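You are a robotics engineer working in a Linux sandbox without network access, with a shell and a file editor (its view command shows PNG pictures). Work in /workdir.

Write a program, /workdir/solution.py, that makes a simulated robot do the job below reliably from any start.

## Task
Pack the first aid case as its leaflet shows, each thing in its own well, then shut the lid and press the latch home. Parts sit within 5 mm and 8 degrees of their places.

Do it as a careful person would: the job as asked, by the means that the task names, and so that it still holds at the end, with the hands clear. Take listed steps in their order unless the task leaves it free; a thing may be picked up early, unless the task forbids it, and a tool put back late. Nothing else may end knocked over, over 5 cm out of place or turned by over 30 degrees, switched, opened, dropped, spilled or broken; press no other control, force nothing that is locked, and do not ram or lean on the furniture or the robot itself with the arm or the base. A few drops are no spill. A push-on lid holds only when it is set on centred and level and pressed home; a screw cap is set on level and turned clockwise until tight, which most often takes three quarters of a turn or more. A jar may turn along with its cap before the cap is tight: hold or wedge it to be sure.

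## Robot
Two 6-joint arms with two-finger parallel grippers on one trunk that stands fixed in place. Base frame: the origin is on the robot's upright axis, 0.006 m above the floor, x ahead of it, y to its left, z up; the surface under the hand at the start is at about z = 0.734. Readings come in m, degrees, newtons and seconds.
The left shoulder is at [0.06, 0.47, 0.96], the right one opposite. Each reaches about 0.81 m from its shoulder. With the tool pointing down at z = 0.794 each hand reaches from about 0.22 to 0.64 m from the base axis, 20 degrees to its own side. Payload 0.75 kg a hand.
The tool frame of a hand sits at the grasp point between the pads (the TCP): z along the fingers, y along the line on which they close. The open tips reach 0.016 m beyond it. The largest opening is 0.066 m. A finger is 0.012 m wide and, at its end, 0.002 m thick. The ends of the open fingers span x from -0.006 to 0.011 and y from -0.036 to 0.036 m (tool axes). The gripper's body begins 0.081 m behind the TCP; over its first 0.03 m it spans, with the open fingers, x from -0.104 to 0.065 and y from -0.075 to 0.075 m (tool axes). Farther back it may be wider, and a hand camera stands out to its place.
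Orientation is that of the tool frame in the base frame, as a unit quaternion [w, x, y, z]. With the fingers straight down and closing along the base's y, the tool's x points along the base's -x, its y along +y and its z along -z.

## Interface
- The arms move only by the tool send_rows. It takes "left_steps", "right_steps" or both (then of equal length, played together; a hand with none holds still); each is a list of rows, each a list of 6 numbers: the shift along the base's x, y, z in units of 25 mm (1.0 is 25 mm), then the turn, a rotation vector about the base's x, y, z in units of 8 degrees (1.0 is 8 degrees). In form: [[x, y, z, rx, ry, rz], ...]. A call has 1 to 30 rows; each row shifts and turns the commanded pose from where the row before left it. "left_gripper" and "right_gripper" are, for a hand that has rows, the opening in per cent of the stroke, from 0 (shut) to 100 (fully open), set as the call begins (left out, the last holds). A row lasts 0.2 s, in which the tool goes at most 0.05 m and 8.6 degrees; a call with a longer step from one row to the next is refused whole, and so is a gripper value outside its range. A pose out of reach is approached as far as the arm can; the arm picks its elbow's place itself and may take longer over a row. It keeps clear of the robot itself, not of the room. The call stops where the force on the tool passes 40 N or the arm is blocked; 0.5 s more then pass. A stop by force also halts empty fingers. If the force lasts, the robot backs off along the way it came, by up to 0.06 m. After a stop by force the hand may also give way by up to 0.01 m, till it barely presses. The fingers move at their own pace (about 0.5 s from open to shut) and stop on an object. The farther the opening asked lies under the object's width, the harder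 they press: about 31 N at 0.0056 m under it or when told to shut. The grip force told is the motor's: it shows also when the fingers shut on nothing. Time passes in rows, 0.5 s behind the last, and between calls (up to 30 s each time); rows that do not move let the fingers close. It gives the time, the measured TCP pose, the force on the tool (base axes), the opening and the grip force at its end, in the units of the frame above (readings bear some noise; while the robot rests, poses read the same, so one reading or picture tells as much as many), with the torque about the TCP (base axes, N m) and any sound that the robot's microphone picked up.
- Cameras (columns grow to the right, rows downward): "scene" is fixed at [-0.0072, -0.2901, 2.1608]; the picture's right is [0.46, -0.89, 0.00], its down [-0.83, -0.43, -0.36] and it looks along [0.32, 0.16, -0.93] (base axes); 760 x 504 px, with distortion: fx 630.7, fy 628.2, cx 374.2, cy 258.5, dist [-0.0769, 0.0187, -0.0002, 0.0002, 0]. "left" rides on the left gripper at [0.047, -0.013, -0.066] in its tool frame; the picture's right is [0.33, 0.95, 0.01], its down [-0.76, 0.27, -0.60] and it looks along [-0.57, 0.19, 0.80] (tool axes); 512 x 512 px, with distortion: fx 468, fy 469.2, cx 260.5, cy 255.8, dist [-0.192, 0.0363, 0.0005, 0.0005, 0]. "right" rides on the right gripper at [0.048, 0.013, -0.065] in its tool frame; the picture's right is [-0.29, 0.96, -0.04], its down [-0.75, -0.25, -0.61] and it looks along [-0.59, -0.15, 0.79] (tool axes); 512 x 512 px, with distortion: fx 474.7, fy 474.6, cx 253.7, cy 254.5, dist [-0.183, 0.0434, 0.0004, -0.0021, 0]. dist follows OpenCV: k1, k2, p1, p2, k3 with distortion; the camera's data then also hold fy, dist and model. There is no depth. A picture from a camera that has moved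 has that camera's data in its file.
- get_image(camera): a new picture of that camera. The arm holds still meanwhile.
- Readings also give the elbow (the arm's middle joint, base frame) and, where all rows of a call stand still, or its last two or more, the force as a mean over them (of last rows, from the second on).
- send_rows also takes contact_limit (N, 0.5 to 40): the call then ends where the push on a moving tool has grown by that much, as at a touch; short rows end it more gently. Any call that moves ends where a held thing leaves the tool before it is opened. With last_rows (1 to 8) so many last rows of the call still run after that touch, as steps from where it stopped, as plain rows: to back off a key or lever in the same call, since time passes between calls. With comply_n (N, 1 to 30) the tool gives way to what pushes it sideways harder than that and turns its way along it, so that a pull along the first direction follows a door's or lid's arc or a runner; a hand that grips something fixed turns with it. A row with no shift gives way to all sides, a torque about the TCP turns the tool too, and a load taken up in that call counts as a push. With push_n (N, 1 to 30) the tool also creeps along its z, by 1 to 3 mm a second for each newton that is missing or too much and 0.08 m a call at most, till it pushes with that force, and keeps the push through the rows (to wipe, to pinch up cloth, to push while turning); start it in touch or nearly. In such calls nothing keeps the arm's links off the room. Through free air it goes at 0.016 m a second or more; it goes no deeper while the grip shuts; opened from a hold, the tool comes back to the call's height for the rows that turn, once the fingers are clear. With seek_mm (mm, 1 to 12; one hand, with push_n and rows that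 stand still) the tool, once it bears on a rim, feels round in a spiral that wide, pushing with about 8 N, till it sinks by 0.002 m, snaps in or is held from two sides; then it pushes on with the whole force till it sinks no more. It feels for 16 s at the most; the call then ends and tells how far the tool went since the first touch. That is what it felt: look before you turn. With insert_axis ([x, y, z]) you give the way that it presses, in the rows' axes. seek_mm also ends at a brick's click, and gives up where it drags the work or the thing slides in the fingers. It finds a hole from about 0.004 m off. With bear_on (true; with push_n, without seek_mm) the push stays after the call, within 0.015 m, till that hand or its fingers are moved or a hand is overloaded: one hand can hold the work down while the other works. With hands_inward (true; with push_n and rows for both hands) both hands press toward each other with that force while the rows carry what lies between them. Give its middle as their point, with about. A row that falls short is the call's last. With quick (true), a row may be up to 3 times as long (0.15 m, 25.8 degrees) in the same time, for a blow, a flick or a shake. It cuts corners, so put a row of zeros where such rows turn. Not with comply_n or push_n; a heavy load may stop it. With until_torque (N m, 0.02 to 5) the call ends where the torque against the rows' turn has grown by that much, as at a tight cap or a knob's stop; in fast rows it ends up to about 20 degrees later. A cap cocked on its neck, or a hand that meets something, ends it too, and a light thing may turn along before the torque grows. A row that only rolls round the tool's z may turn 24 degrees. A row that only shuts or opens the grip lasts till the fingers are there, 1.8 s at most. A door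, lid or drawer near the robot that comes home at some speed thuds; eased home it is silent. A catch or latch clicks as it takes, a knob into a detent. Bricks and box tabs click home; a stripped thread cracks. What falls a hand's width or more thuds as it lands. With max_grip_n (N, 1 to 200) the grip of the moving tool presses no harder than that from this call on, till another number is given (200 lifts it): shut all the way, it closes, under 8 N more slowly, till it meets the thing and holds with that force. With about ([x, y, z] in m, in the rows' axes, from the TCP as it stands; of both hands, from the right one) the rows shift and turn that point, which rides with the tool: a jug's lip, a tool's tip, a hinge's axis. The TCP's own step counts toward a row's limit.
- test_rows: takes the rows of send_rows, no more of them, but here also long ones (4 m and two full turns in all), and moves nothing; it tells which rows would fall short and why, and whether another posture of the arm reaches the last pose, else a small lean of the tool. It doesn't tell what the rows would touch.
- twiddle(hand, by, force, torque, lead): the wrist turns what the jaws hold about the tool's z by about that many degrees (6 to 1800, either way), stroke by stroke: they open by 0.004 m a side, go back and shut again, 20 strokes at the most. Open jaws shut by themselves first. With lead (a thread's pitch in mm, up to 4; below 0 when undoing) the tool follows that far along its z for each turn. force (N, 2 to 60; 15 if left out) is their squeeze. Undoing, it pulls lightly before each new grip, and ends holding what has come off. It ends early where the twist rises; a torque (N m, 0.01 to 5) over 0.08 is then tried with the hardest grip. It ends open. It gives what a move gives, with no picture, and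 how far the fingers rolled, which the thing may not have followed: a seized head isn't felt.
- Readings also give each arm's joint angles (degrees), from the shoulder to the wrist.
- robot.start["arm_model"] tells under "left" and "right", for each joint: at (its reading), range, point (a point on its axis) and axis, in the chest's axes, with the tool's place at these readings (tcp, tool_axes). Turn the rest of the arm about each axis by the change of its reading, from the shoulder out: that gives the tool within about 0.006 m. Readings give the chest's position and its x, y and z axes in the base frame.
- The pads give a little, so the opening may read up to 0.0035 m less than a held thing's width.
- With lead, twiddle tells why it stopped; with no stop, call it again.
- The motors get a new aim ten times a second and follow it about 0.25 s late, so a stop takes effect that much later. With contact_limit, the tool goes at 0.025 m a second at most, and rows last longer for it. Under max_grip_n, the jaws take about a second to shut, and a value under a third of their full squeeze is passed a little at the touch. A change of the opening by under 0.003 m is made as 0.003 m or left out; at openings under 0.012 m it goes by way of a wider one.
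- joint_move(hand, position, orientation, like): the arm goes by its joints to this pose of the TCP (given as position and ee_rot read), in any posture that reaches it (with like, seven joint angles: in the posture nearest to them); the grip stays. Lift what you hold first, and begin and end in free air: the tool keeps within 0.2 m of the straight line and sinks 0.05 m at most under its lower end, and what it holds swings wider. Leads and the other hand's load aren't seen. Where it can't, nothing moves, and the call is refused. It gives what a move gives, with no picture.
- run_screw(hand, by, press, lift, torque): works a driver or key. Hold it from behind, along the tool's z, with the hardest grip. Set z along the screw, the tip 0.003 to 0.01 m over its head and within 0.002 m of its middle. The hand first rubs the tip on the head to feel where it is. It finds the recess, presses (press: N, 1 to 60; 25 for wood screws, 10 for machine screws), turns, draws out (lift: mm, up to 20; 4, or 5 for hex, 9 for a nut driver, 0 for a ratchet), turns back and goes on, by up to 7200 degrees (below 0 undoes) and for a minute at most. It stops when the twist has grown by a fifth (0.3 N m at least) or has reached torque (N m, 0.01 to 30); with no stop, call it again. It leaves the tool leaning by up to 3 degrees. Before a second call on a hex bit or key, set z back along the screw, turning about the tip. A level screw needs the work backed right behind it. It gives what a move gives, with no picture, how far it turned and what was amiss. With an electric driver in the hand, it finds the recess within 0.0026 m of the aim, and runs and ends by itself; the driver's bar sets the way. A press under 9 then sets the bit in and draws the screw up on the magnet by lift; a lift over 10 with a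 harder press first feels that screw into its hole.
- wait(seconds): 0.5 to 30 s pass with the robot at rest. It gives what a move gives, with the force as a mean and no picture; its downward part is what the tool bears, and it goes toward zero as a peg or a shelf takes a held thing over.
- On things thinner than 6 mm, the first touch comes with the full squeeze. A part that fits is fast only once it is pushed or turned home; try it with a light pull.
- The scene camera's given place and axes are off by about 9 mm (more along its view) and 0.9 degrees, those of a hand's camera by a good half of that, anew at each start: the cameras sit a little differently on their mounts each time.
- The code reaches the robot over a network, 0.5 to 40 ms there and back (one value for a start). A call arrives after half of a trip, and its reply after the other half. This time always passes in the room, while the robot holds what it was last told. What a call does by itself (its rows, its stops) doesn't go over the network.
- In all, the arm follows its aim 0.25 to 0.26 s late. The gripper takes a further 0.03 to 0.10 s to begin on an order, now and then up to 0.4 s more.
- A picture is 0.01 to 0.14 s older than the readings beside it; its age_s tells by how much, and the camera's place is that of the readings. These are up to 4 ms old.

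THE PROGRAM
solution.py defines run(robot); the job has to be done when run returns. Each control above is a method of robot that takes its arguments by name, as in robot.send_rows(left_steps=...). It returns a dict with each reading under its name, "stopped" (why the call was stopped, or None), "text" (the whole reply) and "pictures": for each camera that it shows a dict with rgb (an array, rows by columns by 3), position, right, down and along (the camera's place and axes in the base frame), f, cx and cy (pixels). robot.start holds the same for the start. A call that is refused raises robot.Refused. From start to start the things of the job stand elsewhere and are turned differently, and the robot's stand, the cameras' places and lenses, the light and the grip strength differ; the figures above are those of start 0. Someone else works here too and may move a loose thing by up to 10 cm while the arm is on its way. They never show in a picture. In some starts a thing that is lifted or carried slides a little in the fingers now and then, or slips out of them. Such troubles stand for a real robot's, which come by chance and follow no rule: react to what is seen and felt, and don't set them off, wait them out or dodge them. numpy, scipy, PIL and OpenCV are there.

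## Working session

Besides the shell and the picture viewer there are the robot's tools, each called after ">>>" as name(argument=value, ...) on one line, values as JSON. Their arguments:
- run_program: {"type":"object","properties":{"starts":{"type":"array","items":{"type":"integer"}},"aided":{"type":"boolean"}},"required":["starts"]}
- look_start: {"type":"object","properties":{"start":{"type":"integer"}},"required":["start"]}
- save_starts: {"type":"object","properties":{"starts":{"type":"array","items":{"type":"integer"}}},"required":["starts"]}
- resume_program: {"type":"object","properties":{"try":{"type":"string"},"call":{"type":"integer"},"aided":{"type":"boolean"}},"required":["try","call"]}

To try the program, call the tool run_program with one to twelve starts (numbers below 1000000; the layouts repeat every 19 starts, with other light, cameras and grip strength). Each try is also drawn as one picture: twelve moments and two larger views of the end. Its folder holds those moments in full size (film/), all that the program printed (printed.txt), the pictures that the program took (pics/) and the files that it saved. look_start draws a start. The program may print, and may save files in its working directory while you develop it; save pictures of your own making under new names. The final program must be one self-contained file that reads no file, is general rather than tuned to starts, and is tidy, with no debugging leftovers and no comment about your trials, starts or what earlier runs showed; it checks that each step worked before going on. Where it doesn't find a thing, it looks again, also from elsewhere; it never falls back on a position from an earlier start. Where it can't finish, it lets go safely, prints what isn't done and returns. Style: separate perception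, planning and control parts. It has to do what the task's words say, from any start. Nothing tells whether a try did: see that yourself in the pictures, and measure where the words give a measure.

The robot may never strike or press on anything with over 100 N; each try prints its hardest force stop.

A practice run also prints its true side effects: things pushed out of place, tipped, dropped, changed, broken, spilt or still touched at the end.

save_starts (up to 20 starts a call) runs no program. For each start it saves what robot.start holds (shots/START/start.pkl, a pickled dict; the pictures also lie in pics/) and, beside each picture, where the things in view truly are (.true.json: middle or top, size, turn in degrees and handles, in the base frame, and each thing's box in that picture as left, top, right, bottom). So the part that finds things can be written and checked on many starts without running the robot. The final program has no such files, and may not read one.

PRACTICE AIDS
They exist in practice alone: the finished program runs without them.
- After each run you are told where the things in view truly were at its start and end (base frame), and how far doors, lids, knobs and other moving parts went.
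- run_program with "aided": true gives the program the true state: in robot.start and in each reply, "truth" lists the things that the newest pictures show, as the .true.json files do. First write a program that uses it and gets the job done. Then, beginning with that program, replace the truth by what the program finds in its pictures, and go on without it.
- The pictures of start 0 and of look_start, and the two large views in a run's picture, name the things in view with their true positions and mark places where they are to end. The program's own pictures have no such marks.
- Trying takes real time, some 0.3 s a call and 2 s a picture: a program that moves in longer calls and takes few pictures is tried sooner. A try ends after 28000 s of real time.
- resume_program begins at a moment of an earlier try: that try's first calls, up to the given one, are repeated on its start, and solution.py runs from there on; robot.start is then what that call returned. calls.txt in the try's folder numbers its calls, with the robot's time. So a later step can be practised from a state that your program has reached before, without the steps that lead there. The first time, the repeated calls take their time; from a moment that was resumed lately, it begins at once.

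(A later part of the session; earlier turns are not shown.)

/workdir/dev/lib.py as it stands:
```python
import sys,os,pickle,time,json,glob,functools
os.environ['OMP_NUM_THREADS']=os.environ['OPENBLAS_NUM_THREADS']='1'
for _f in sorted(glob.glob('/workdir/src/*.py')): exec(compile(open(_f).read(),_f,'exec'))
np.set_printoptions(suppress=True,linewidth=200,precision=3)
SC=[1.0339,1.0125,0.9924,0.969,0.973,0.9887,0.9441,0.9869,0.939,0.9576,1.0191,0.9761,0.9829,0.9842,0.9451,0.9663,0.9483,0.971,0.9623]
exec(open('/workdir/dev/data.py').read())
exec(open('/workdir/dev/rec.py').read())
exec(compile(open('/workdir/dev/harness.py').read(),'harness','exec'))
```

View /workdir/tmp/show.png

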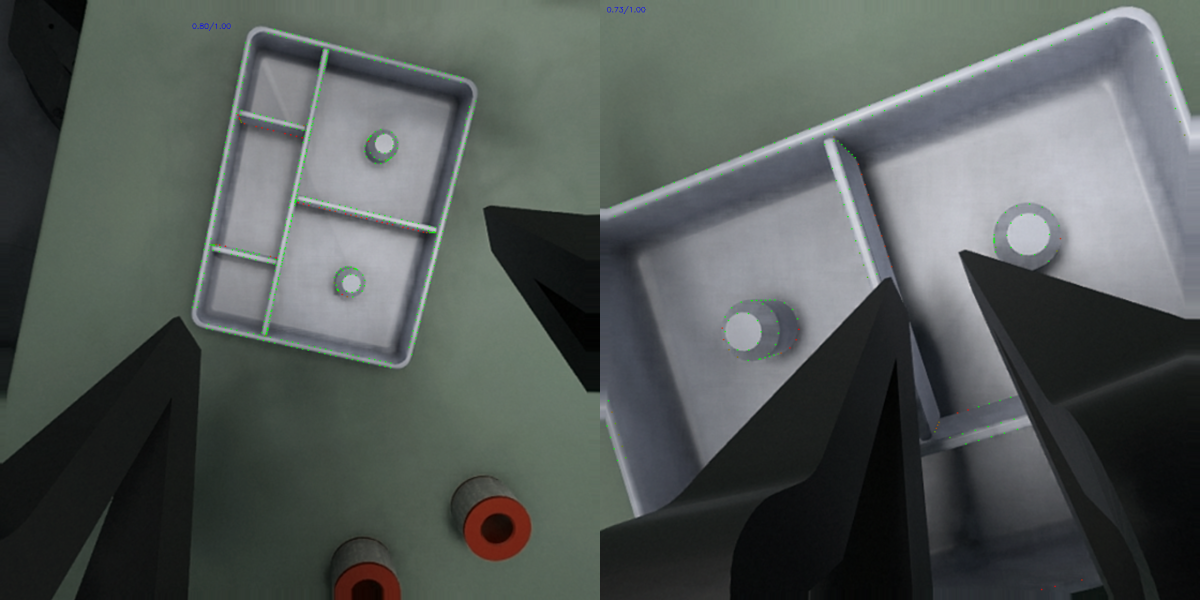

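```bash
cd /workdir; wc -l src/*.py dev/*; cat tmp/stub.py; cat dev/harness.py
```

```text
     86 src/00_geometry.py
    174 src/10_shape.py
     90 src/15_robot.py
    248 src/20_things.py
    208 src/30_edges.py
    272 src/35_world.py
    381 src/40_find.py
    228 src/50_plan.py
    417 src/55_tasks.py
    115 src/57_closing.py
    120 src/60_control.py
    453 src/70_job.py
     91 src/80_close.py
     68 src/90_run.py
      0 dev/__pycache__
     17 dev/armfit.py
     46 dev/ba.py
     31 dev/base0.py
     37 dev/data.py
     33 dev/exp_common.py
    124 dev/harness.py
     51 dev/kin0.py
      3 dev/lg.sh
      8 dev/lib.py
     34 dev/mock.py
     60 dev/rec.py
     27 dev/show.py
      5 dev/sub.py
     13 dev/t_close.py
     23 dev/t_find.py
      6 dev/t_mock.py
     32 dev/t_plan.py
     26 dev/t_servo.py
      7 dev/t_state.py
      3 dev/tr.py
   3537 total
exec(open('/workdir/dev/lib.py').read())
def run(robot): dev_run(robot,RESUME.get(start_no()),8)
RESUME={}
import io,traceback
class Pk(pickle.Pickler):
    def persistent_id(s,o):
        if isinstance(o,Kind): return ('k',o.name)
        if isinstance(o,Seat): return ('s',SEATS.index(o))
        if isinstance(o,type) and globals().get(o.__name__) is o: return ('c',o.__name__)
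        if isinstance(o,Recorder): return ('r',0)
class Up(pickle.Unpickler):
    def persistent_load(s,p): return {'k':{**KINDS,'latch':LATCH},'s':SEATS,'c':globals(),'r':[getattr(s,'robot',None)]}[p[0]][p[1]]
def dumps(o): f=io.BytesIO(); Pk(f).dump(o); return f.getvalue()
def loads(b,robot=None): u=Up(io.BytesIO(b)); u.robot=robot; return u.load()
def snap(w):
    L=w.lenses; w.lenses=None; b=dumps(w); w.lenses=L; return b
class G: log=None; r=None; job=None; pic=0
def log(*a):
    if G.log: print(f'[{G.r.n}]',*a,file=G.log,flush=True)
def mm(v): return ' '.join(f'{x*1e3:.1f}' for x in v)
def dg(v): return ' '.join(f'{x/DEG:.1f}' for x in v)
def st6(T): s=to_step(T); return f'({mm(s[:3])} | {dg(s[3:])})'
def short(k): return {'small':k.name[6:10],'first':'case','lift ':'tray','plast':'reel','red b':'pot'}.get(k.name[:5],k.name[:5].strip())
def hook(cls,name):
    def deco(f):
        old=getattr(cls,name); setattr(cls,name,lambda s,*a,**k:f(old,s,*a,**k))
    return deco
def install():
    @hook(Eyes,'take')
    def _(old,s,hand):
        v=old(s,hand); G.r.note('view',dict(n=G.r.n,world=snap(s.world),gain=v.picture.gain.copy(),tag=sys._getframe(2).f_code.co_name)); log('PIC',hand[0],*[f.name for f in traceback.extract_stack()[:-2] if ('70_' in f.filename or '80_' in f.filename) and f.name!='look_at'][-2:]); return v
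    @hook(Eyes,'examine')
    def _(old,s,v,t,*a):
        m=old(s,v,t,*a)
        if m and sys._getframe(2).f_code.co_name not in('_try','suppose') and sys._getframe(3).f_code.co_name!='suppose' and (t.holder or t.kind is CASE or m.score<.3 or m.surprise>4 or t is getattr(G,'thing',0)): log(f'   {short(t.kind)} sc {m.score:.2f} col {m.colour:.2f} sh {m.share:.2f} n {m.count} sur {m.surprise:.1f}')
        return m
    @hook(Eyes,'suppose')
    def _(old,s,V,t,p,sp):
        r=old(s,V,t,p,sp); log(f'   suppose {len(V)} {r[0]:.2f}',mm((r[1]-p)[:3,3]),dg([twist(t.kind,r[1],p)])); return r
    @hook(Arm,'follow')
    def _(old,s,legs,*a,**k):
        q0=s.world.stances[s.hand].q; T0=s.world.tool(s.hand)
        try: old(s,legs,*a,**k)
        finally:
            T=tool_pose(s.hand,legs[-1][-1]); W=s.world.tool(s.hand); who=sys._getframe(3).f_code.co_name
            if who not in('look_at','park'): log(' move',s.hand[0],who,'by',mm(T[:3,3]-T0[:3,3]),'miss',mm(W[:3,3]-T[:3,3]),'|',dg(to_step(W@inverse(T))[3:]),'F',np.round(s.reply[s.hand+'_force']),'w',s.reply[s.hand+'_width'],s.reply['stopped'] or '',s.reply.get('sound') or '')
            G.r.note('follow',dict(h=s.hand,who=who,q0=q0,goal=legs[-1][-1],got=s.world.joints(s.hand),lead=s.lead))
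    @hook(Arm,'grip')
    def _(old,s,o,*a,**k):
        r=old(s,o,*a,**k); log(f' grip {s.hand[0]} {o*1e3:.1f} -> {r*1e3:.1f}',s.reply[s.hand+'_gripper_force'],s.reply.get('sound') or ''); return r
    @hook(Packer,'inspect_load')
    def _(old,s,h,*a):
        t=s.world.load(h); b=s.world.in_hand(t); r=old(s,h,*a); log(' load shift',st6(shift(*-PAD)@s.world.in_hand(t)@inverse(b)@shift(*PAD))); return r
    @hook(Packer,'witness')
    def _(old,s,h,seat,*a):
        w=s.world; t=w.load(h); f=lambda:inverse(w.holder_pose(seat))@w.pose(t); b=f(); r=old(s,h,seat,*a); log(' witness shift',mm(f()[:3,3]-b[:3,3]),'|',dg(to_step(f()@inverse(b))[3:])); return r
    @hook(Packer,'let_go')
    def _(old,s,m,seat):
        w=s.world
        if seat: H=inverse(w.holder_pose(seat)); log(' release at',mm((H@w.pose(m.thing)-H@w.seat_pose(seat))[:3,3]),dg([twist(m.thing.kind,w.pose(m.thing),w.seat_pose(seat))]),'tilt',dg([np.arccos(-w.tool(m.hand)[2,2])]))
        return old(s,m,seat)
    @hook(Packer,'carry_out')
    def _(old,s,m):
        w=s.world; checkpoint(); G.thing=m.thing; txt=f'{short(m.thing.kind)} {m.hand[0]} {"seat" if isinstance(m.goal,Seat) else "spot"} c{m.cost:.0f}'; log('MOVE',txt,'grip',st6(m.grip),'cpu',round(time.process_time())); n=G.r.n
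        try: old(s,m)
        finally:
            if isinstance(m.goal,Seat) and m.thing in w.things: H=inverse(w.holder_pose(m.goal)); txt+=' ['+mm((H@w.pose(m.thing)-H@w.seat_pose(m.goal))[:3,3])+' / '+dg([twist(m.thing.kind,w.pose(m.thing),w.seat_pose(m.goal))])+']'
            log('DONE',txt,repr(sys.exc_info()[1] or ''))
def checkpoint():
    os.makedirs('ck',exist_ok=True); import zlib; open(f'ck/{G.r.n}.pkl','wb').write(zlib.compress(dumps(G.job),1))
def load_job(d,n,robot=None):
    import zlib; return loads(zlib.decompress(open(f'/workdir/runs/{d}/ck/{n}.pkl','rb').read()),robot)
def begin(robot,resume=None):
    G.r=Recorder(robot); G.log=open('log.txt','w'); install()
    if resume: G.job=load_job(*resume,G.r); G.r.n=resume[1]; refresh(G.job)
    else: G.job=Job(G.r)
    return G.job
World.ghosts=[]
def views_of(d,want=None):
    """(call number, world before the view was used, view, reply)"""
    for n,kw,o in records(d):
        if n=='get_image': last=o; h=kw['camera']
        elif n=='note' and kw=='view' and (want is None or o['n'] in want):
            w=loads(o['world']); p=Picture(last['pictures'][h]); p.hide_fingers(w.mount(h),w.stances[h].opening); p.gain=o['gain']; v=View(h,p,w.stances,classify(p)); v.tag=o['tag']; yield o['n'],w,v,last
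            if want is not None and o['n']>=max(want): return
def survey_report(w,s):
    """errors of found things against the truth, after removing the best rigid plane motion"""
    T=[(KINDS[t['name']],item_pose(t,s)) for t in truths(s) if t['name'] in KINDS]; P=[]
    for t in w.things:
        c=[p for k,p in T if k is t.kind]
        if c: P.append((t,w.pose(t),min(c,key=lambda p:np.linalg.norm((p-w.pose(t))[:2,3]))))
    if not P: return 'nothing'
    d=np.array([(a-b)[:3,3] for t,a,b in P]); m=np.median(d,0)
    out=f'n {len(w.things)} scale {w.scale-SC[s%19]:+.3f} med {mm(m)} '
    for (t,a,b),e in zip(P,d-m):
        if np.linalg.norm(e)>.005 or twist(t.kind,a,b)>3*DEG: out+=f'{short(t.kind)} {np.linalg.norm(e)*1e3:.0f}/{twist(t.kind,a,b)/DEG:.0f} '
    return out+' missing '+','.join(short(k) for k in w.missing())
def start_no(): return int(os.getcwd().split('start')[-1])
def refresh(job):
    """give an old checkpoint the parts that the code has gained since"""
    w=job.world; w.ghosts=getattr(w,'ghosts',[])
    job.packer.pinches=getattr(job.packer,'pinches',Counter())
    if not hasattr(job,'closer'):
        C=ClosingPlanner(w,job.hands.motion); job.survey.finder=Finder(w,job.survey.eyes); job.case_planner=CasePlanner(w,job.planner,C)
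        job.closer=Closer(w,job.hands,job.survey.eyes,job.survey.finder,C); job.arranged=any(t.seat for t in w.things); job.closed=False
    if not hasattr(job.packer,'widths'):
        job.packer.widths=dict.fromkeys(HANDS,.03)
        for h,a in job.hands.arms.items():
            q=job.world.stances[h].q; old=tool_pose(h,q-np.array([0,.18,.04,.6,.3,0])*DEG*weight_torques(h,q)+np.array([.16,1.08,.3,.14,.18,.17])*DEG*a.lead); new=a._command(q,a.lead); a.command=a.command@inverse(old)@new; a.learning=1.
    for a in job.hands.arms.values(): a.gripped=getattr(a,'gripped',None)
def cached_case_moves(job,key):
    f=f'/workdir/tmp/casemoves_{key}.pkl'; w=job.world
    if not os.path.exists(f): ms=job.case_planner.moves(); open(f,'wb').write(dumps([(w.things.index(m.thing),m) for m in ms]))
    ms=loads(open(f,'rb').read())
    for i,m in ms: m.thing=w.things[i]
    return [m for i,m in ms]

def dev_run(robot,resume=None,patience=8):
    job=begin(robot,resume); out=[]
    try:
        while patience>0:
            try: job.work(); out.append('DONE'); break
            except Setback as e:
                patience-=e.gravity; where=[f.name for f in traceback.extract_tb(e.__traceback__) if 'src' in f.filename][2:]
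                log('SETBACK',e,where); checkpoint(); out.append(f'{G.r.n}:{str(e)[:50]}@{where[-2:]}')
    except Exception as e: out.append(repr(e)[:100]); log(traceback.format_exc())
    checkpoint(); log('END'); print(' | '.join(out),G.r.n,round(time.process_time()))wc: dev/__pycache__: Is a directory
```

```bash
cd /workdir; cat src/70_job.py
```

```text
PARKED = np.array([14, -20, 85, 0, 110, 0]) * DEG
ON_TABLE, IN_GRIP, TUMBLED = doubt(4, 4, 0.4, 0.3, 0.3, 6), doubt(1.5, 0.6, 1.5, 2, 3, 2), doubt(5, 5, 5, 10, 10, 10)


class Hands:
    """Moves the two arms about and looks at things with them."""

    def __init__(self, robot, world, motion, eyes):
        self.world, self.motion, self.eyes = world, motion, eyes
        self.arms = {hand: Arm(robot, world, hand) for hand in HANDS}

    def grip(self, hand, opening, squeeze=None):
        return self.arms[hand].grip(opening, squeeze)

    def slide(self, hand, tool, pace=0.02, **options):
        self.arms[hand].follow([self.motion.line(hand, self.world.tool(hand), tool)], pace, **options)

    def settle(self, hand, tool, within):
        """Go to a pose and correct what the joints' friction leaves over."""
        for _ in range(4):
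            miss = self.world.tool(hand)[:3, 3] - tool[:3, 3]
            if np.linalg.norm(miss * [1, 1, 0.4]) < within:
                break
            self.slide(hand, tool, 0.01, learning=0.6)

    def go(self, hand, q):
        route = self.motion.route(hand, q)
        if route is None:
            raise Setback("no free way for the arm")
        self.arms[hand].follow([via[None] for via in route])

    def way_out(self, hand, tool, without=(), least=0.03, grazes=(1,)):
        body, obstacles = Body.now(self.world, hand), Obstacles.around(self.world, without)
        for graze in grazes:
            if (pose := self.motion.way_out(body, obstacles, tool, least, graze * MM)) is not None:
                return pose
        raise Setback("no room for the hand")

    def withdraw(self, hand, without=()):
        self.slide(hand, self.way_out(hand, self.world.tool(hand), without, grazes=(1, 3, 8, 20, 100)), 0.012)

    def park(self, hand):
        if travel(self.world.joints(hand), PARKED * MIRROR[hand]) > 0.05:
            self.go(hand, PARKED * MIRROR[hand])

    def rise(self, hand):
        """Go straight up as far as there is room, to pass over whatever may stand near, and park."""
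        world = self.world
        tools = shift(z=np.arange(0, world.table + 0.16 - world.tool(hand)[2, 3], 0.01)) @ world.tool(hand)
        q = solve_joints(hand, tools)
        gap = Obstacles.around(world, arm=other_hand(hand)).clearance(Body.now(world, hand), q)
        clear = (gap >= np.minimum(gap[:1], 0.01)) & np.isfinite(self.motion.strain(hand, q)) & (travel(q, q[:1]) < 0.35)
        if clear[:3].sum() == 3:
            self.slide(hand, tools[np.logical_and.accumulate(clear)][-1])
        self.park(hand)

    def look_at(self, hand, points, distance, least=0.0, **preferences):
        """A view of the points from a good place, or None if the hand can get to none."""
        if not self.world.load(hand) and self.world.stances[hand].opening < STROKE - 4 * MM:
            self.grip(hand, STROKE)
        for q, share in self.motion.viewpoints(hand, points, distance, **preferences)[:5]:
            if share > least and self.motion.route(hand, q):
                self.go(hand, q)
                return self.eyes.take(hand)
        return None


class Survey:
    """Finds out where everything is, and how the arms err."""

    def __init__(self, world, hands, eyes, finder):
        self.world, self.hands, self.eyes, self.finder = world, hands, eyes, finder

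    def take_stock(self):
        """Find whatever has not been found yet or has gone astray."""
        world = self.world
        views = [] if world.leaflet else self.begin()
        for thing in [thing for thing in world.things if thing.astray]:
            for hand in HANDS:
                self.hands.rise(hand)
            (self.find_case_again if thing.kind is CASE else self.find_again)(thing)
        self.search(views)
        world.unknown = 0.0

    def begin(self):
        """Find the case, the table and the leaflet; gives the views taken on the way."""
        world, views = self.world, []
        world.things = []
        for hand in HANDS:
            self.hands.slide(hand, shift(z=max(1.15 - world.tool(hand)[2, 3], 0.01)) @ world.tool(hand))
        for hand in HANDS:
            self.hands.park(hand)
        area = np.mgrid[0.27:0.8:0.035, -0.78:0.6:0.035, 0:1].reshape(3, -1).T + (world.table + 0.015) * Z
        for y, hand in itertools.product((0, -0.2, 0.2, -0.4, 0.4), HANDS):
            self.hands.park(other_hand(hand))
            patch = area[np.linalg.norm(area[:, :2] - area[:, :2].mean(0) - (0, y), axis=1) < 0.25]
            if view := self.hands.look_at(hand, patch, 0.45, effort=0.05):
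                views.append(view)
                if self.finder.things([CASE], [view], doubt(10, 10, 0.3, 0.1, 0.1, 5)):
                    break
        else:
            raise Setback("the case is nowhere to be seen", 10)
        world.loosen(world.first(CASE), doubt(40, 40, 0, 0, 0, 6))
        self.eyes.confirm(view, world.first(CASE))
        for hand in (view.hand, other_hand(view.hand)):
            views += self.calibrate(hand)
        list(self.sweep(area, views, 0.45, 8))
        self.finder.desk(views)
        self.finder.leaflet(views)
        world.unknown = 0.125
        return views

    def calibrate(self, hand):
        """Look at the case with the wrist turned in many ways."""
        case, views, good = self.world.first(CASE), [], 0
        for roll in (0, 70, 140, -70, -140, -30, 30, 100, -100):
            near = np.array([45, 0, 70, 0, 90, roll]) * DEG * MIRROR[hand]
            view = self.hands.look_at(hand, self.world.points(case), 0.38, near=near, effort=1.0)
            if view:
                views.append(view)
                good += bool(self.eyes.confirm(view, case))
            if good == 5:
                break
        self.hands.park(hand)
        return views

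    def sweep(self, area, views, distance, most):
        """Adds views, and yields them, till nearly all free points of the area are seen twice."""
        world = self.world
        if world.first(CASE):
            local = carry(scaled(inverse(world.within(CASE, np.eye(4))), 1), area)
            area = area[(block_distance(local - CASE_BULK.middle, CASE_BULK.blocks[0, 3:]) > 0.01) | (local[:, 2] > 0.04)]
        seen = sum((self.eyes.in_sight(view, area) for view in views), np.zeros(len(area)))
        for _ in range(most):
            wanted = np.vstack([area[seen < 2], area[seen < 1]])
            if len(wanted) < 0.03 * len(area) + 1:
                break
            left = wanted[:, 1] > -0.03
            hand = HANDS[int(left.mean() < 0.5)]
            self.hands.park(other_hand(hand))
            view = self.hands.look_at(hand, wanted[left == (hand == "left")], distance, effort=0.05)
            if view:
                views.append(view)
                seen += self.eyes.in_sight(view, area)
                yield view

    def search(self, views):
        """Find all that is missing on the table, and make sure of each thing by a closer look."""
        world = self.world
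        area = carry(shift(z=world.table + 0.015) @ world.desk, np.mgrid[-0.33:0.25:0.03, -0.58:0.59:0.03, 0:1].reshape(3, -1).T)
        behind = carry(inverse(world.leaflet[1]), area)
        area = area[(behind[:, 2] > 0) | (np.abs(behind[:, 1]) > world.leaflet[0].half[1])]
        for distance in (0.4, 0.33, 0.28, 0.28):
            self.make_sure(self.finder.things(world.missing(), views, ON_TABLE))
            if not world.missing():
                return
            views = list(self.sweep(area, [], distance, 10))
        raise Setback("not found: " + ", ".join(kind.name for kind in world.missing()), 10)

    def find_case_again(self, case):
        world, places = self.world, []
        world.unknown = 0.3
        for hand in 2 * HANDS:
            self.hands.park(other_hand(hand))
            if view := self.hands.look_at(hand, world.points(case), 0.45, unlike=places):
                places.append(world.camera(view)[:3, 3])
                if self.finder.moved_case(view):
                    case.astray, world.unknown = False, 0.125
                    return
        raise Setback("the case is nowhere to be seen", 10)

    def find_again(self, thing):
        """Look for a thing around where it was, then in the case; if that fails, it counts as missing."""
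        world, kind = self.world, thing.kind
        place, contents = world.pose(thing)[:3, 3] * [1, 1, 0], world.contents(thing)
        world.things = [other for other in world.things if other is not thing and other not in contents]
        around = np.mgrid[-0.12:0.13:0.03, -0.12:0.13:0.03, 0:1].reshape(3, -1).T
        around = around[np.linalg.norm(around, axis=1) < 0.135] + place + (world.table + 0.015) * Z
        world.unknown = 0.125
        self.make_sure(self.finder.things([kind], list(self.sweep(around, [], 0.32, 4)), ON_TABLE))
        if kind in world.missing():
            inside = carry(world.within(CASE, np.eye(4)), np.mgrid[-0.11:0.12:0.02, -0.06:0.07:0.02, 0.07:0.12:0.04].reshape(3, -1).T)
            self.make_sure(self.finder.things([kind], list(self.sweep(inside, [], 0.28, 3)), TUMBLED, True))
            for found, seat in itertools.product(world.all(kind), SEATS):
                if seat.kind is kind and not found.seat and seat.takes(world.pose(found), world.seat_pose(seat)):
                    world.put(found, world.pose(found), doubt(*seat.play), world.first(seat.holder))
                    found.seat = seat
        for other in contents:
            other.holder = world.first(kind) if other.holder is thing else other.holder
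        world.things += contents * bool(world.first(kind))

    def make_sure(self, things):
        world, waiting = self.world, sorted(things, key=lambda thing: self.world.pose(thing)[1, 3])
        doubted = []
        while waiting:
            first = waiting[0]
            place = world.pose(first)[:3, 3]
            group = [thing for thing in waiting if np.linalg.norm(world.pose(thing)[:3, 3] - place) < 0.15 and first not in doubted]
            hand = HANDS[int(place[1] < 0)]
            self.hands.park(other_hand(hand))
            view = self.hands.look_at(hand, np.vstack([world.points(thing, most=20) for thing in group + [first]]), 0.26)
            if view:
                self.eyes.confirm(view, world.first(CASE))
                waiting = [thing for thing in waiting if not self.eyes.certain(view, thing)]
            if first in waiting and first in doubted:
                waiting.remove(first)
                world.things.remove(first)
            doubted.append(first)


class Packer:
    """Carries out single moves of things."""

    def __init__(self, world, hands, eyes, planner):
        self.world, self.hands, self.eyes, self.planner = world, hands, eyes, planner
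        self.widths = dict.fromkeys(HANDS, 0.0)  # of what each hand gripped last
        self.pinches = Counter()

    def review(self, view, thing):
        """Check the case and the loose things in a view; tells whether `thing` is where it should be."""
        world = self.world
        others = [other for other in world.things if other is not thing and (other.holder is None or other.kind is TRAY)]
        for other in others:
            self.eyes.confirm(view, other)
        return self.eyes.confirm(view, thing)

    def seize(self, move):
        world, hands, hand, thing = self.world, self.hands, move.hand, move.thing
        hands.park(other_hand(hand))
        planned = world.pose(thing)
        world.loosen(thing, doubt(2, 2, 0, 0, 0, 2))
        view = hands.look_at(hand, world.points(thing), 0.13 + 1.5 * thing.kind.shape.reach,
                             near=solve_joints(hand, planned @ move.grip), effort=1.0, slant=(0, 60))
        if view and self.review(view, thing) is False:
            raise lost(thing)
        obstacles = Obstacles.around(world, [thing, *move.nudged] if move.width > 0.01 else [])
        plays = np.array([24, 18, 12] if move.width > 0.01 and not move.nudged else [12]) * MM
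        plays = plays if np.allclose(move.grip, move.held) else np.array([STROKE])
        hands.grip(hand, hands.motion.opening(hand, obstacles, world.pose(thing) @ move.grip, move.width + plays))
        entry = hands.way_out(hand, world.pose(thing) @ move.grip, move.nudged, 0.04)
        hands.go(hand, solve_joints(hand, entry))
        back = unit(entry[:3, 3] - (world.pose(thing) @ move.grip)[:3, 3])
        hands.slide(hand, shift(*0.025 * back) @ world.pose(thing) @ move.grip, 0.012, learning=0.7)
        if self.review(self.eyes.take(hand), thing) is False:
            raise lost(thing)
        hands.settle(hand, world.pose(thing) @ move.grip, 1.3 * MM)
        self.widths[hand] = move.width
        width = self.pinch(hand, thing.kind, move.width) if thing.kind.soft else hands.grip(hand, 0.0, thing.kind.squeeze)
        self.widths[hand] = max(width, move.width)
        if not max(move.width - 20 * MM, MM) < width < move.width + 8 * MM:
            raise Setback(f"the grip on the {thing.kind.name} failed")

    def pinch(self, hand, kind, width):
        """A soft thing keeps a dent, so the jaws close by small steps, each time a little farther, and stay there."""
        arm, deepest = self.hands.arms[hand], min(5.5 + 3 * self.pinches[kind], 12) * MM
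        self.pinches[kind] += 1
        opening = arm.grip(width + 2 * MM)
        for _ in range(6):
            opening = arm.grip(opening - 3.3 * MM, kind.squeeze)
            if width - opening > (3.5 * MM if arm.presses(1.1) else deepest):
                break
        return arm.grip(opening, kind.squeeze)

    def pick(self, move):
        world, hand, thing = self.world, move.hand, move.thing
        self.seize(move)
        slip = to_step(inverse(world.tool(hand)) @ world.pose(thing) @ move.held) * [1, 0, 1, 0, 1, 0]
        world.put(thing, world.tool(hand) @ to_pose(slip) @ inverse(move.held), IN_GRIP * (1 + thing.kind.soft), hand)
        thing.seat = None

    def slide_case(self, move):
        world, hands, hand, case = self.world, self.hands, move.hand, move.thing
        self.seize(move)
        grip, before = inverse(world.pose(case)) @ world.tool(hand), world.pose(case)
        try:
            hands.slide(hand, shift(z=-MM) @ move.goal @ shift(z=(before - move.goal)[2, 3]) @ grip, 0.008, learning=0.0)
        finally:
            hands.grip(hand, move.width + PICK_PLAY)
            step = to_step(inverse(before) @ world.tool(hand) @ inverse(grip)) * [1, 1, 0, 0, 0, 1]
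            world.put(case, before @ to_pose(step), doubt(7, 7, 0.3, 0.1, 0.1, 7))
        hands.withdraw(hand)

    def inspect_load(self, hand):
        """Measure with the hand's own camera how the held thing sits in the fingers."""
        world, arm, thing = self.world, self.hands.arms[hand], self.world.load(hand)
        view = self.eyes.take(hand)
        for spread in (doubt(0.7, 0.2, 0.7, 0.4, 1.5, 0.4), doubt(5, 0.5, 5, 1.5, 8, 1.5)):
            world.loosen(thing, spread)
            if seen := self.review(view, thing):
                break
        if not arm.holds() or not (seen or arm.presses(0.7)):
            world.put(thing, world.pose(thing), ON_TABLE)
            raise lost(thing)

    def witness(self, hand, seat, enough):
        """Let the other hand look at the held thing from the side, till its foot's place is known well enough."""
        world, thing, holder = self.world, self.world.load(hand), self.world.first(seat.holder)
        foot = np.r_[inverse(world.pose(thing))[:3, 2] * -seat.kind.rests[seat.rest][2, 3], 1]
        for _ in range(1 + 2 * thing.kind.soft):
            spread = world.uncertainty(lambda state: (inverse(world.pose(holder, state)) @ world.pose(thing, state) @ foot)[:, :2])
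            sizes, axes = np.linalg.eigh(spread)
            if np.sqrt(sizes[1]) < enough:
                break
            points = np.vstack([world.points(thing, most=50), world.points(world.first(CASE), most=15)])
            arc = np.arange(0, 181, 30)[:, None] * DEG
            blind = points.mean(0) + np.cos(arc) * (world.pose(holder)[:3, :2] @ axes[:, 1]) + np.sin(arc) * Z
            view = self.hands.look_at(other_hand(hand), points, 0.22, 0.1, slant=(25, 80), rises=(-0.05, 0.0, 0.05),
                                      effort=0.05, unlike=blind)
            if view and self.review(view, thing) is False:
                world.loosen(thing, 2 * IN_GRIP)
                self.eyes.confirm(view, thing)

    def measure_load(self, hand, seat, enough):
        """Tells how far the held thing turns out to have shifted in the fingers."""
        thing = self.world.load(hand)
        before = self.world.in_hand(thing)
        self.inspect_load(hand)
        if seat:
            self.witness(hand, seat, enough)
        return offset(thing.kind, before, self.world.in_hand(thing))

    def place(self, move):
        world, hands, hand, thing, goal = self.world, self.hands, move.hand, move.thing, move.goal
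        seat = goal if isinstance(goal, Seat) else None

        def holder():
            return world.holder_pose(seat) if seat else shift(z=world.table)

        def aim(lift):
            return shift(z=lift) @ holder() @ target @ inverse(world.in_hand(thing))

        hands.withdraw(hand, move.nudged)
        self.inspect_load(hand)
        for attempt in range(5):
            pose = self.planner.placing(thing, move.width, goal)
            if pose is None:
                raise Setback(f"the {thing.kind.name} sits badly in the fingers")
            target, lift = inverse(holder()) @ pose, 0.012
            if seat:
                bottom = world.points(thing, world.seat_pose(seat))[:, 2].min()
                lift = max(bottom + seat.depth * MM * world.scale - world.points(thing, pose)[:, 2].min() + 0.006, 0.0)
            hands.park(other_hand(hand))
            hands.go(hand, solve_joints(hand, hands.way_out(hand, aim(lift), least=0.02)))
            if self.measure_load(hand, seat, 2.5 * MM) > 3 * MM and attempt < 2:
                continue
            hands.park(other_hand(hand))
            entry = world.tool(hand)[:3, 3] - aim(lift)[:3, 3]
            for part in (0.8, 0.3, 0.0)[int(np.linalg.norm(entry) < 0.05):]:
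                hands.slide(hand, shift(*part * entry * [part, part, 1]) @ aim(lift), 0.012, learning=0.7)
            if seat:
                self.measure_load(hand, seat, (0.45 + 0.2 * seat.play[0]) * MM)
                hands.settle(hand, aim(lift), 0.8 * MM)
            if self.lower(hand, aim, lift):
                break
            hands.slide(hand, aim(lift), 0.01)
            hands.park(other_hand(hand))
            hands.withdraw(hand)
        else:
            raise Setback(f"the {thing.kind.name} won't go in")
        self.let_go(move, seat)

    def lower(self, hand, aim, lift):
        """Lower the held thing by stages; tells whether it went all the way."""
        height = (lift - 0.02) * (lift > 0.028)
        self.hands.slide(hand, aim(height), 0.006, learning=0.0)
        self.inspect_load(hand)
        if self.world.tool(hand)[2, 3] - aim(height)[2, 3] > max(0.4 * (lift - height), 5 * MM):
            return False
        if height:
            self.hands.slide(hand, aim(0.0), 0.008, learning=0.0)
        return True

    def let_go(self, move, seat):
        world, hands, hand, thing = self.world, self.hands, move.hand, move.thing
        pose = world.pose(thing)
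        obstacles, openings = Obstacles.around(world), move.width + thing.kind.release + np.array([11, 7, 3, 0]) * MM
        opening = hands.grip(hand, hands.motion.opening(hand, obstacles, world.tool(hand), openings))
        ideal = (world.seat_pose(seat) if seat else move.goal) @ thing.kind.symmetry
        ideal = ideal[np.argmin(np.linalg.norm(ideal - pose, axis=(1, 2)))]
        world.put(thing, ideal, doubt(2.5, 2.5, 2.5, 3, 3, 3) if seat else ON_TABLE, seat and world.first(seat.holder))
        if opening < move.width + 3 * MM:
            hands.slide(hand, shift(z=0.01) @ world.tool(hand), 0.006, learning=0.0)
            hands.grip(hand, hands.motion.opening(hand, obstacles, world.tool(hand), openings + 4 * MM))
        hands.park(other_hand(hand))
        hands.withdraw(hand, [thing])

    def verify(self, move):
        thing = move.thing
        for _ in range(2):
            view = self.hands.look_at(move.hand, self.world.points(thing), 0.15 + 1.5 * thing.kind.shape.reach)
            if view and self.review(view, thing):
                return
        raise lost(thing)

    def verify_seat(self, hand, thing, seat):
        """Weigh, in one view or more, whether the thing sits in its seat or askew."""
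        world, views = self.world, []
        ideal = scaled(seat.pose, world.scale)
        for _ in range(3):
            view = self.hands.look_at(hand, world.points(thing), 0.14 + 1.5 * thing.kind.shape.reach, slant=(10, 45),
                                      unlike=[world.camera(view)[:3, 3] for view in views])
            if not view:
                break
            views.append(view)
            self.review(view, thing.holder)
            seated, _ = self.eyes.suppose(views, thing, ideal, doubt(*seat.play))
            free, pose = self.eyes.suppose(views, thing, ideal, doubt(4, 4, 5, 5, 5, 5))
            close = seat.takes(pose, ideal)
            if seated > 0.27 and seated > free * (0.8 if close or len(views) > 1 else 1):
                world.put(thing, world.seat_pose(seat), doubt(*seat.play), thing.holder)
                self.eyes.confirm(view, thing)
                thing.seat = seat
                return
        if not views or free < (0.25 if close else 0.35):
            raise lost(thing)
        world.put(thing, world.holder_pose(seat) @ pose, doubt(1, 1, 1, 1, 1, 1), thing.holder)
        if not close:
            raise Setback(f"the {thing.kind.name} sits askew")
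        thing.seat = seat

    def free(self, hand):
        """After a setback: put down what the hand holds, and bring it out into the open."""
        world, hands, thing = self.world, self.hands, self.world.load(hand)
        width = self.widths[hand]
        if thing:
            self.inspect_load(hand)
            for rests in (thing.kind.rests[:1], thing.kind.rests):
                spots = self.planner.spots(thing, Obstacles.around(world), rests)
                goal = self.planner.placing(thing, width, spots) if len(spots) else None
                if goal is not None:
                    move = Move(thing, hand, None, None, width, goal, 0.0)
                    self.place(move)
                    return self.verify(move)
            raise Setback(f"there is no place to put the {thing.kind.name} down")
        astray = [thing for thing in world.things if thing.astray and thing.kind is not CASE]
        obstacles = Obstacles.around(world, astray)
        if hands.arms[hand].gripped is not None:
            hands.grip(hand, hands.motion.opening(hand, obstacles, world.tool(hand), width + np.array([16, 12, 8]) * MM))
        if obstacles.clearance(Body.now(world, hand), world.joints(hand)[None])[0] < 0.015:
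            hands.withdraw(hand, astray)

    def carry_out(self, move):
        if move.thing.kind is CASE:
            self.slide_case(move)
        else:
            self.pick(move)
            self.place(move)
        if isinstance(move.goal, Seat):
            self.verify_seat(move.hand, move.thing, move.goal)
        else:
            self.verify(move)
```

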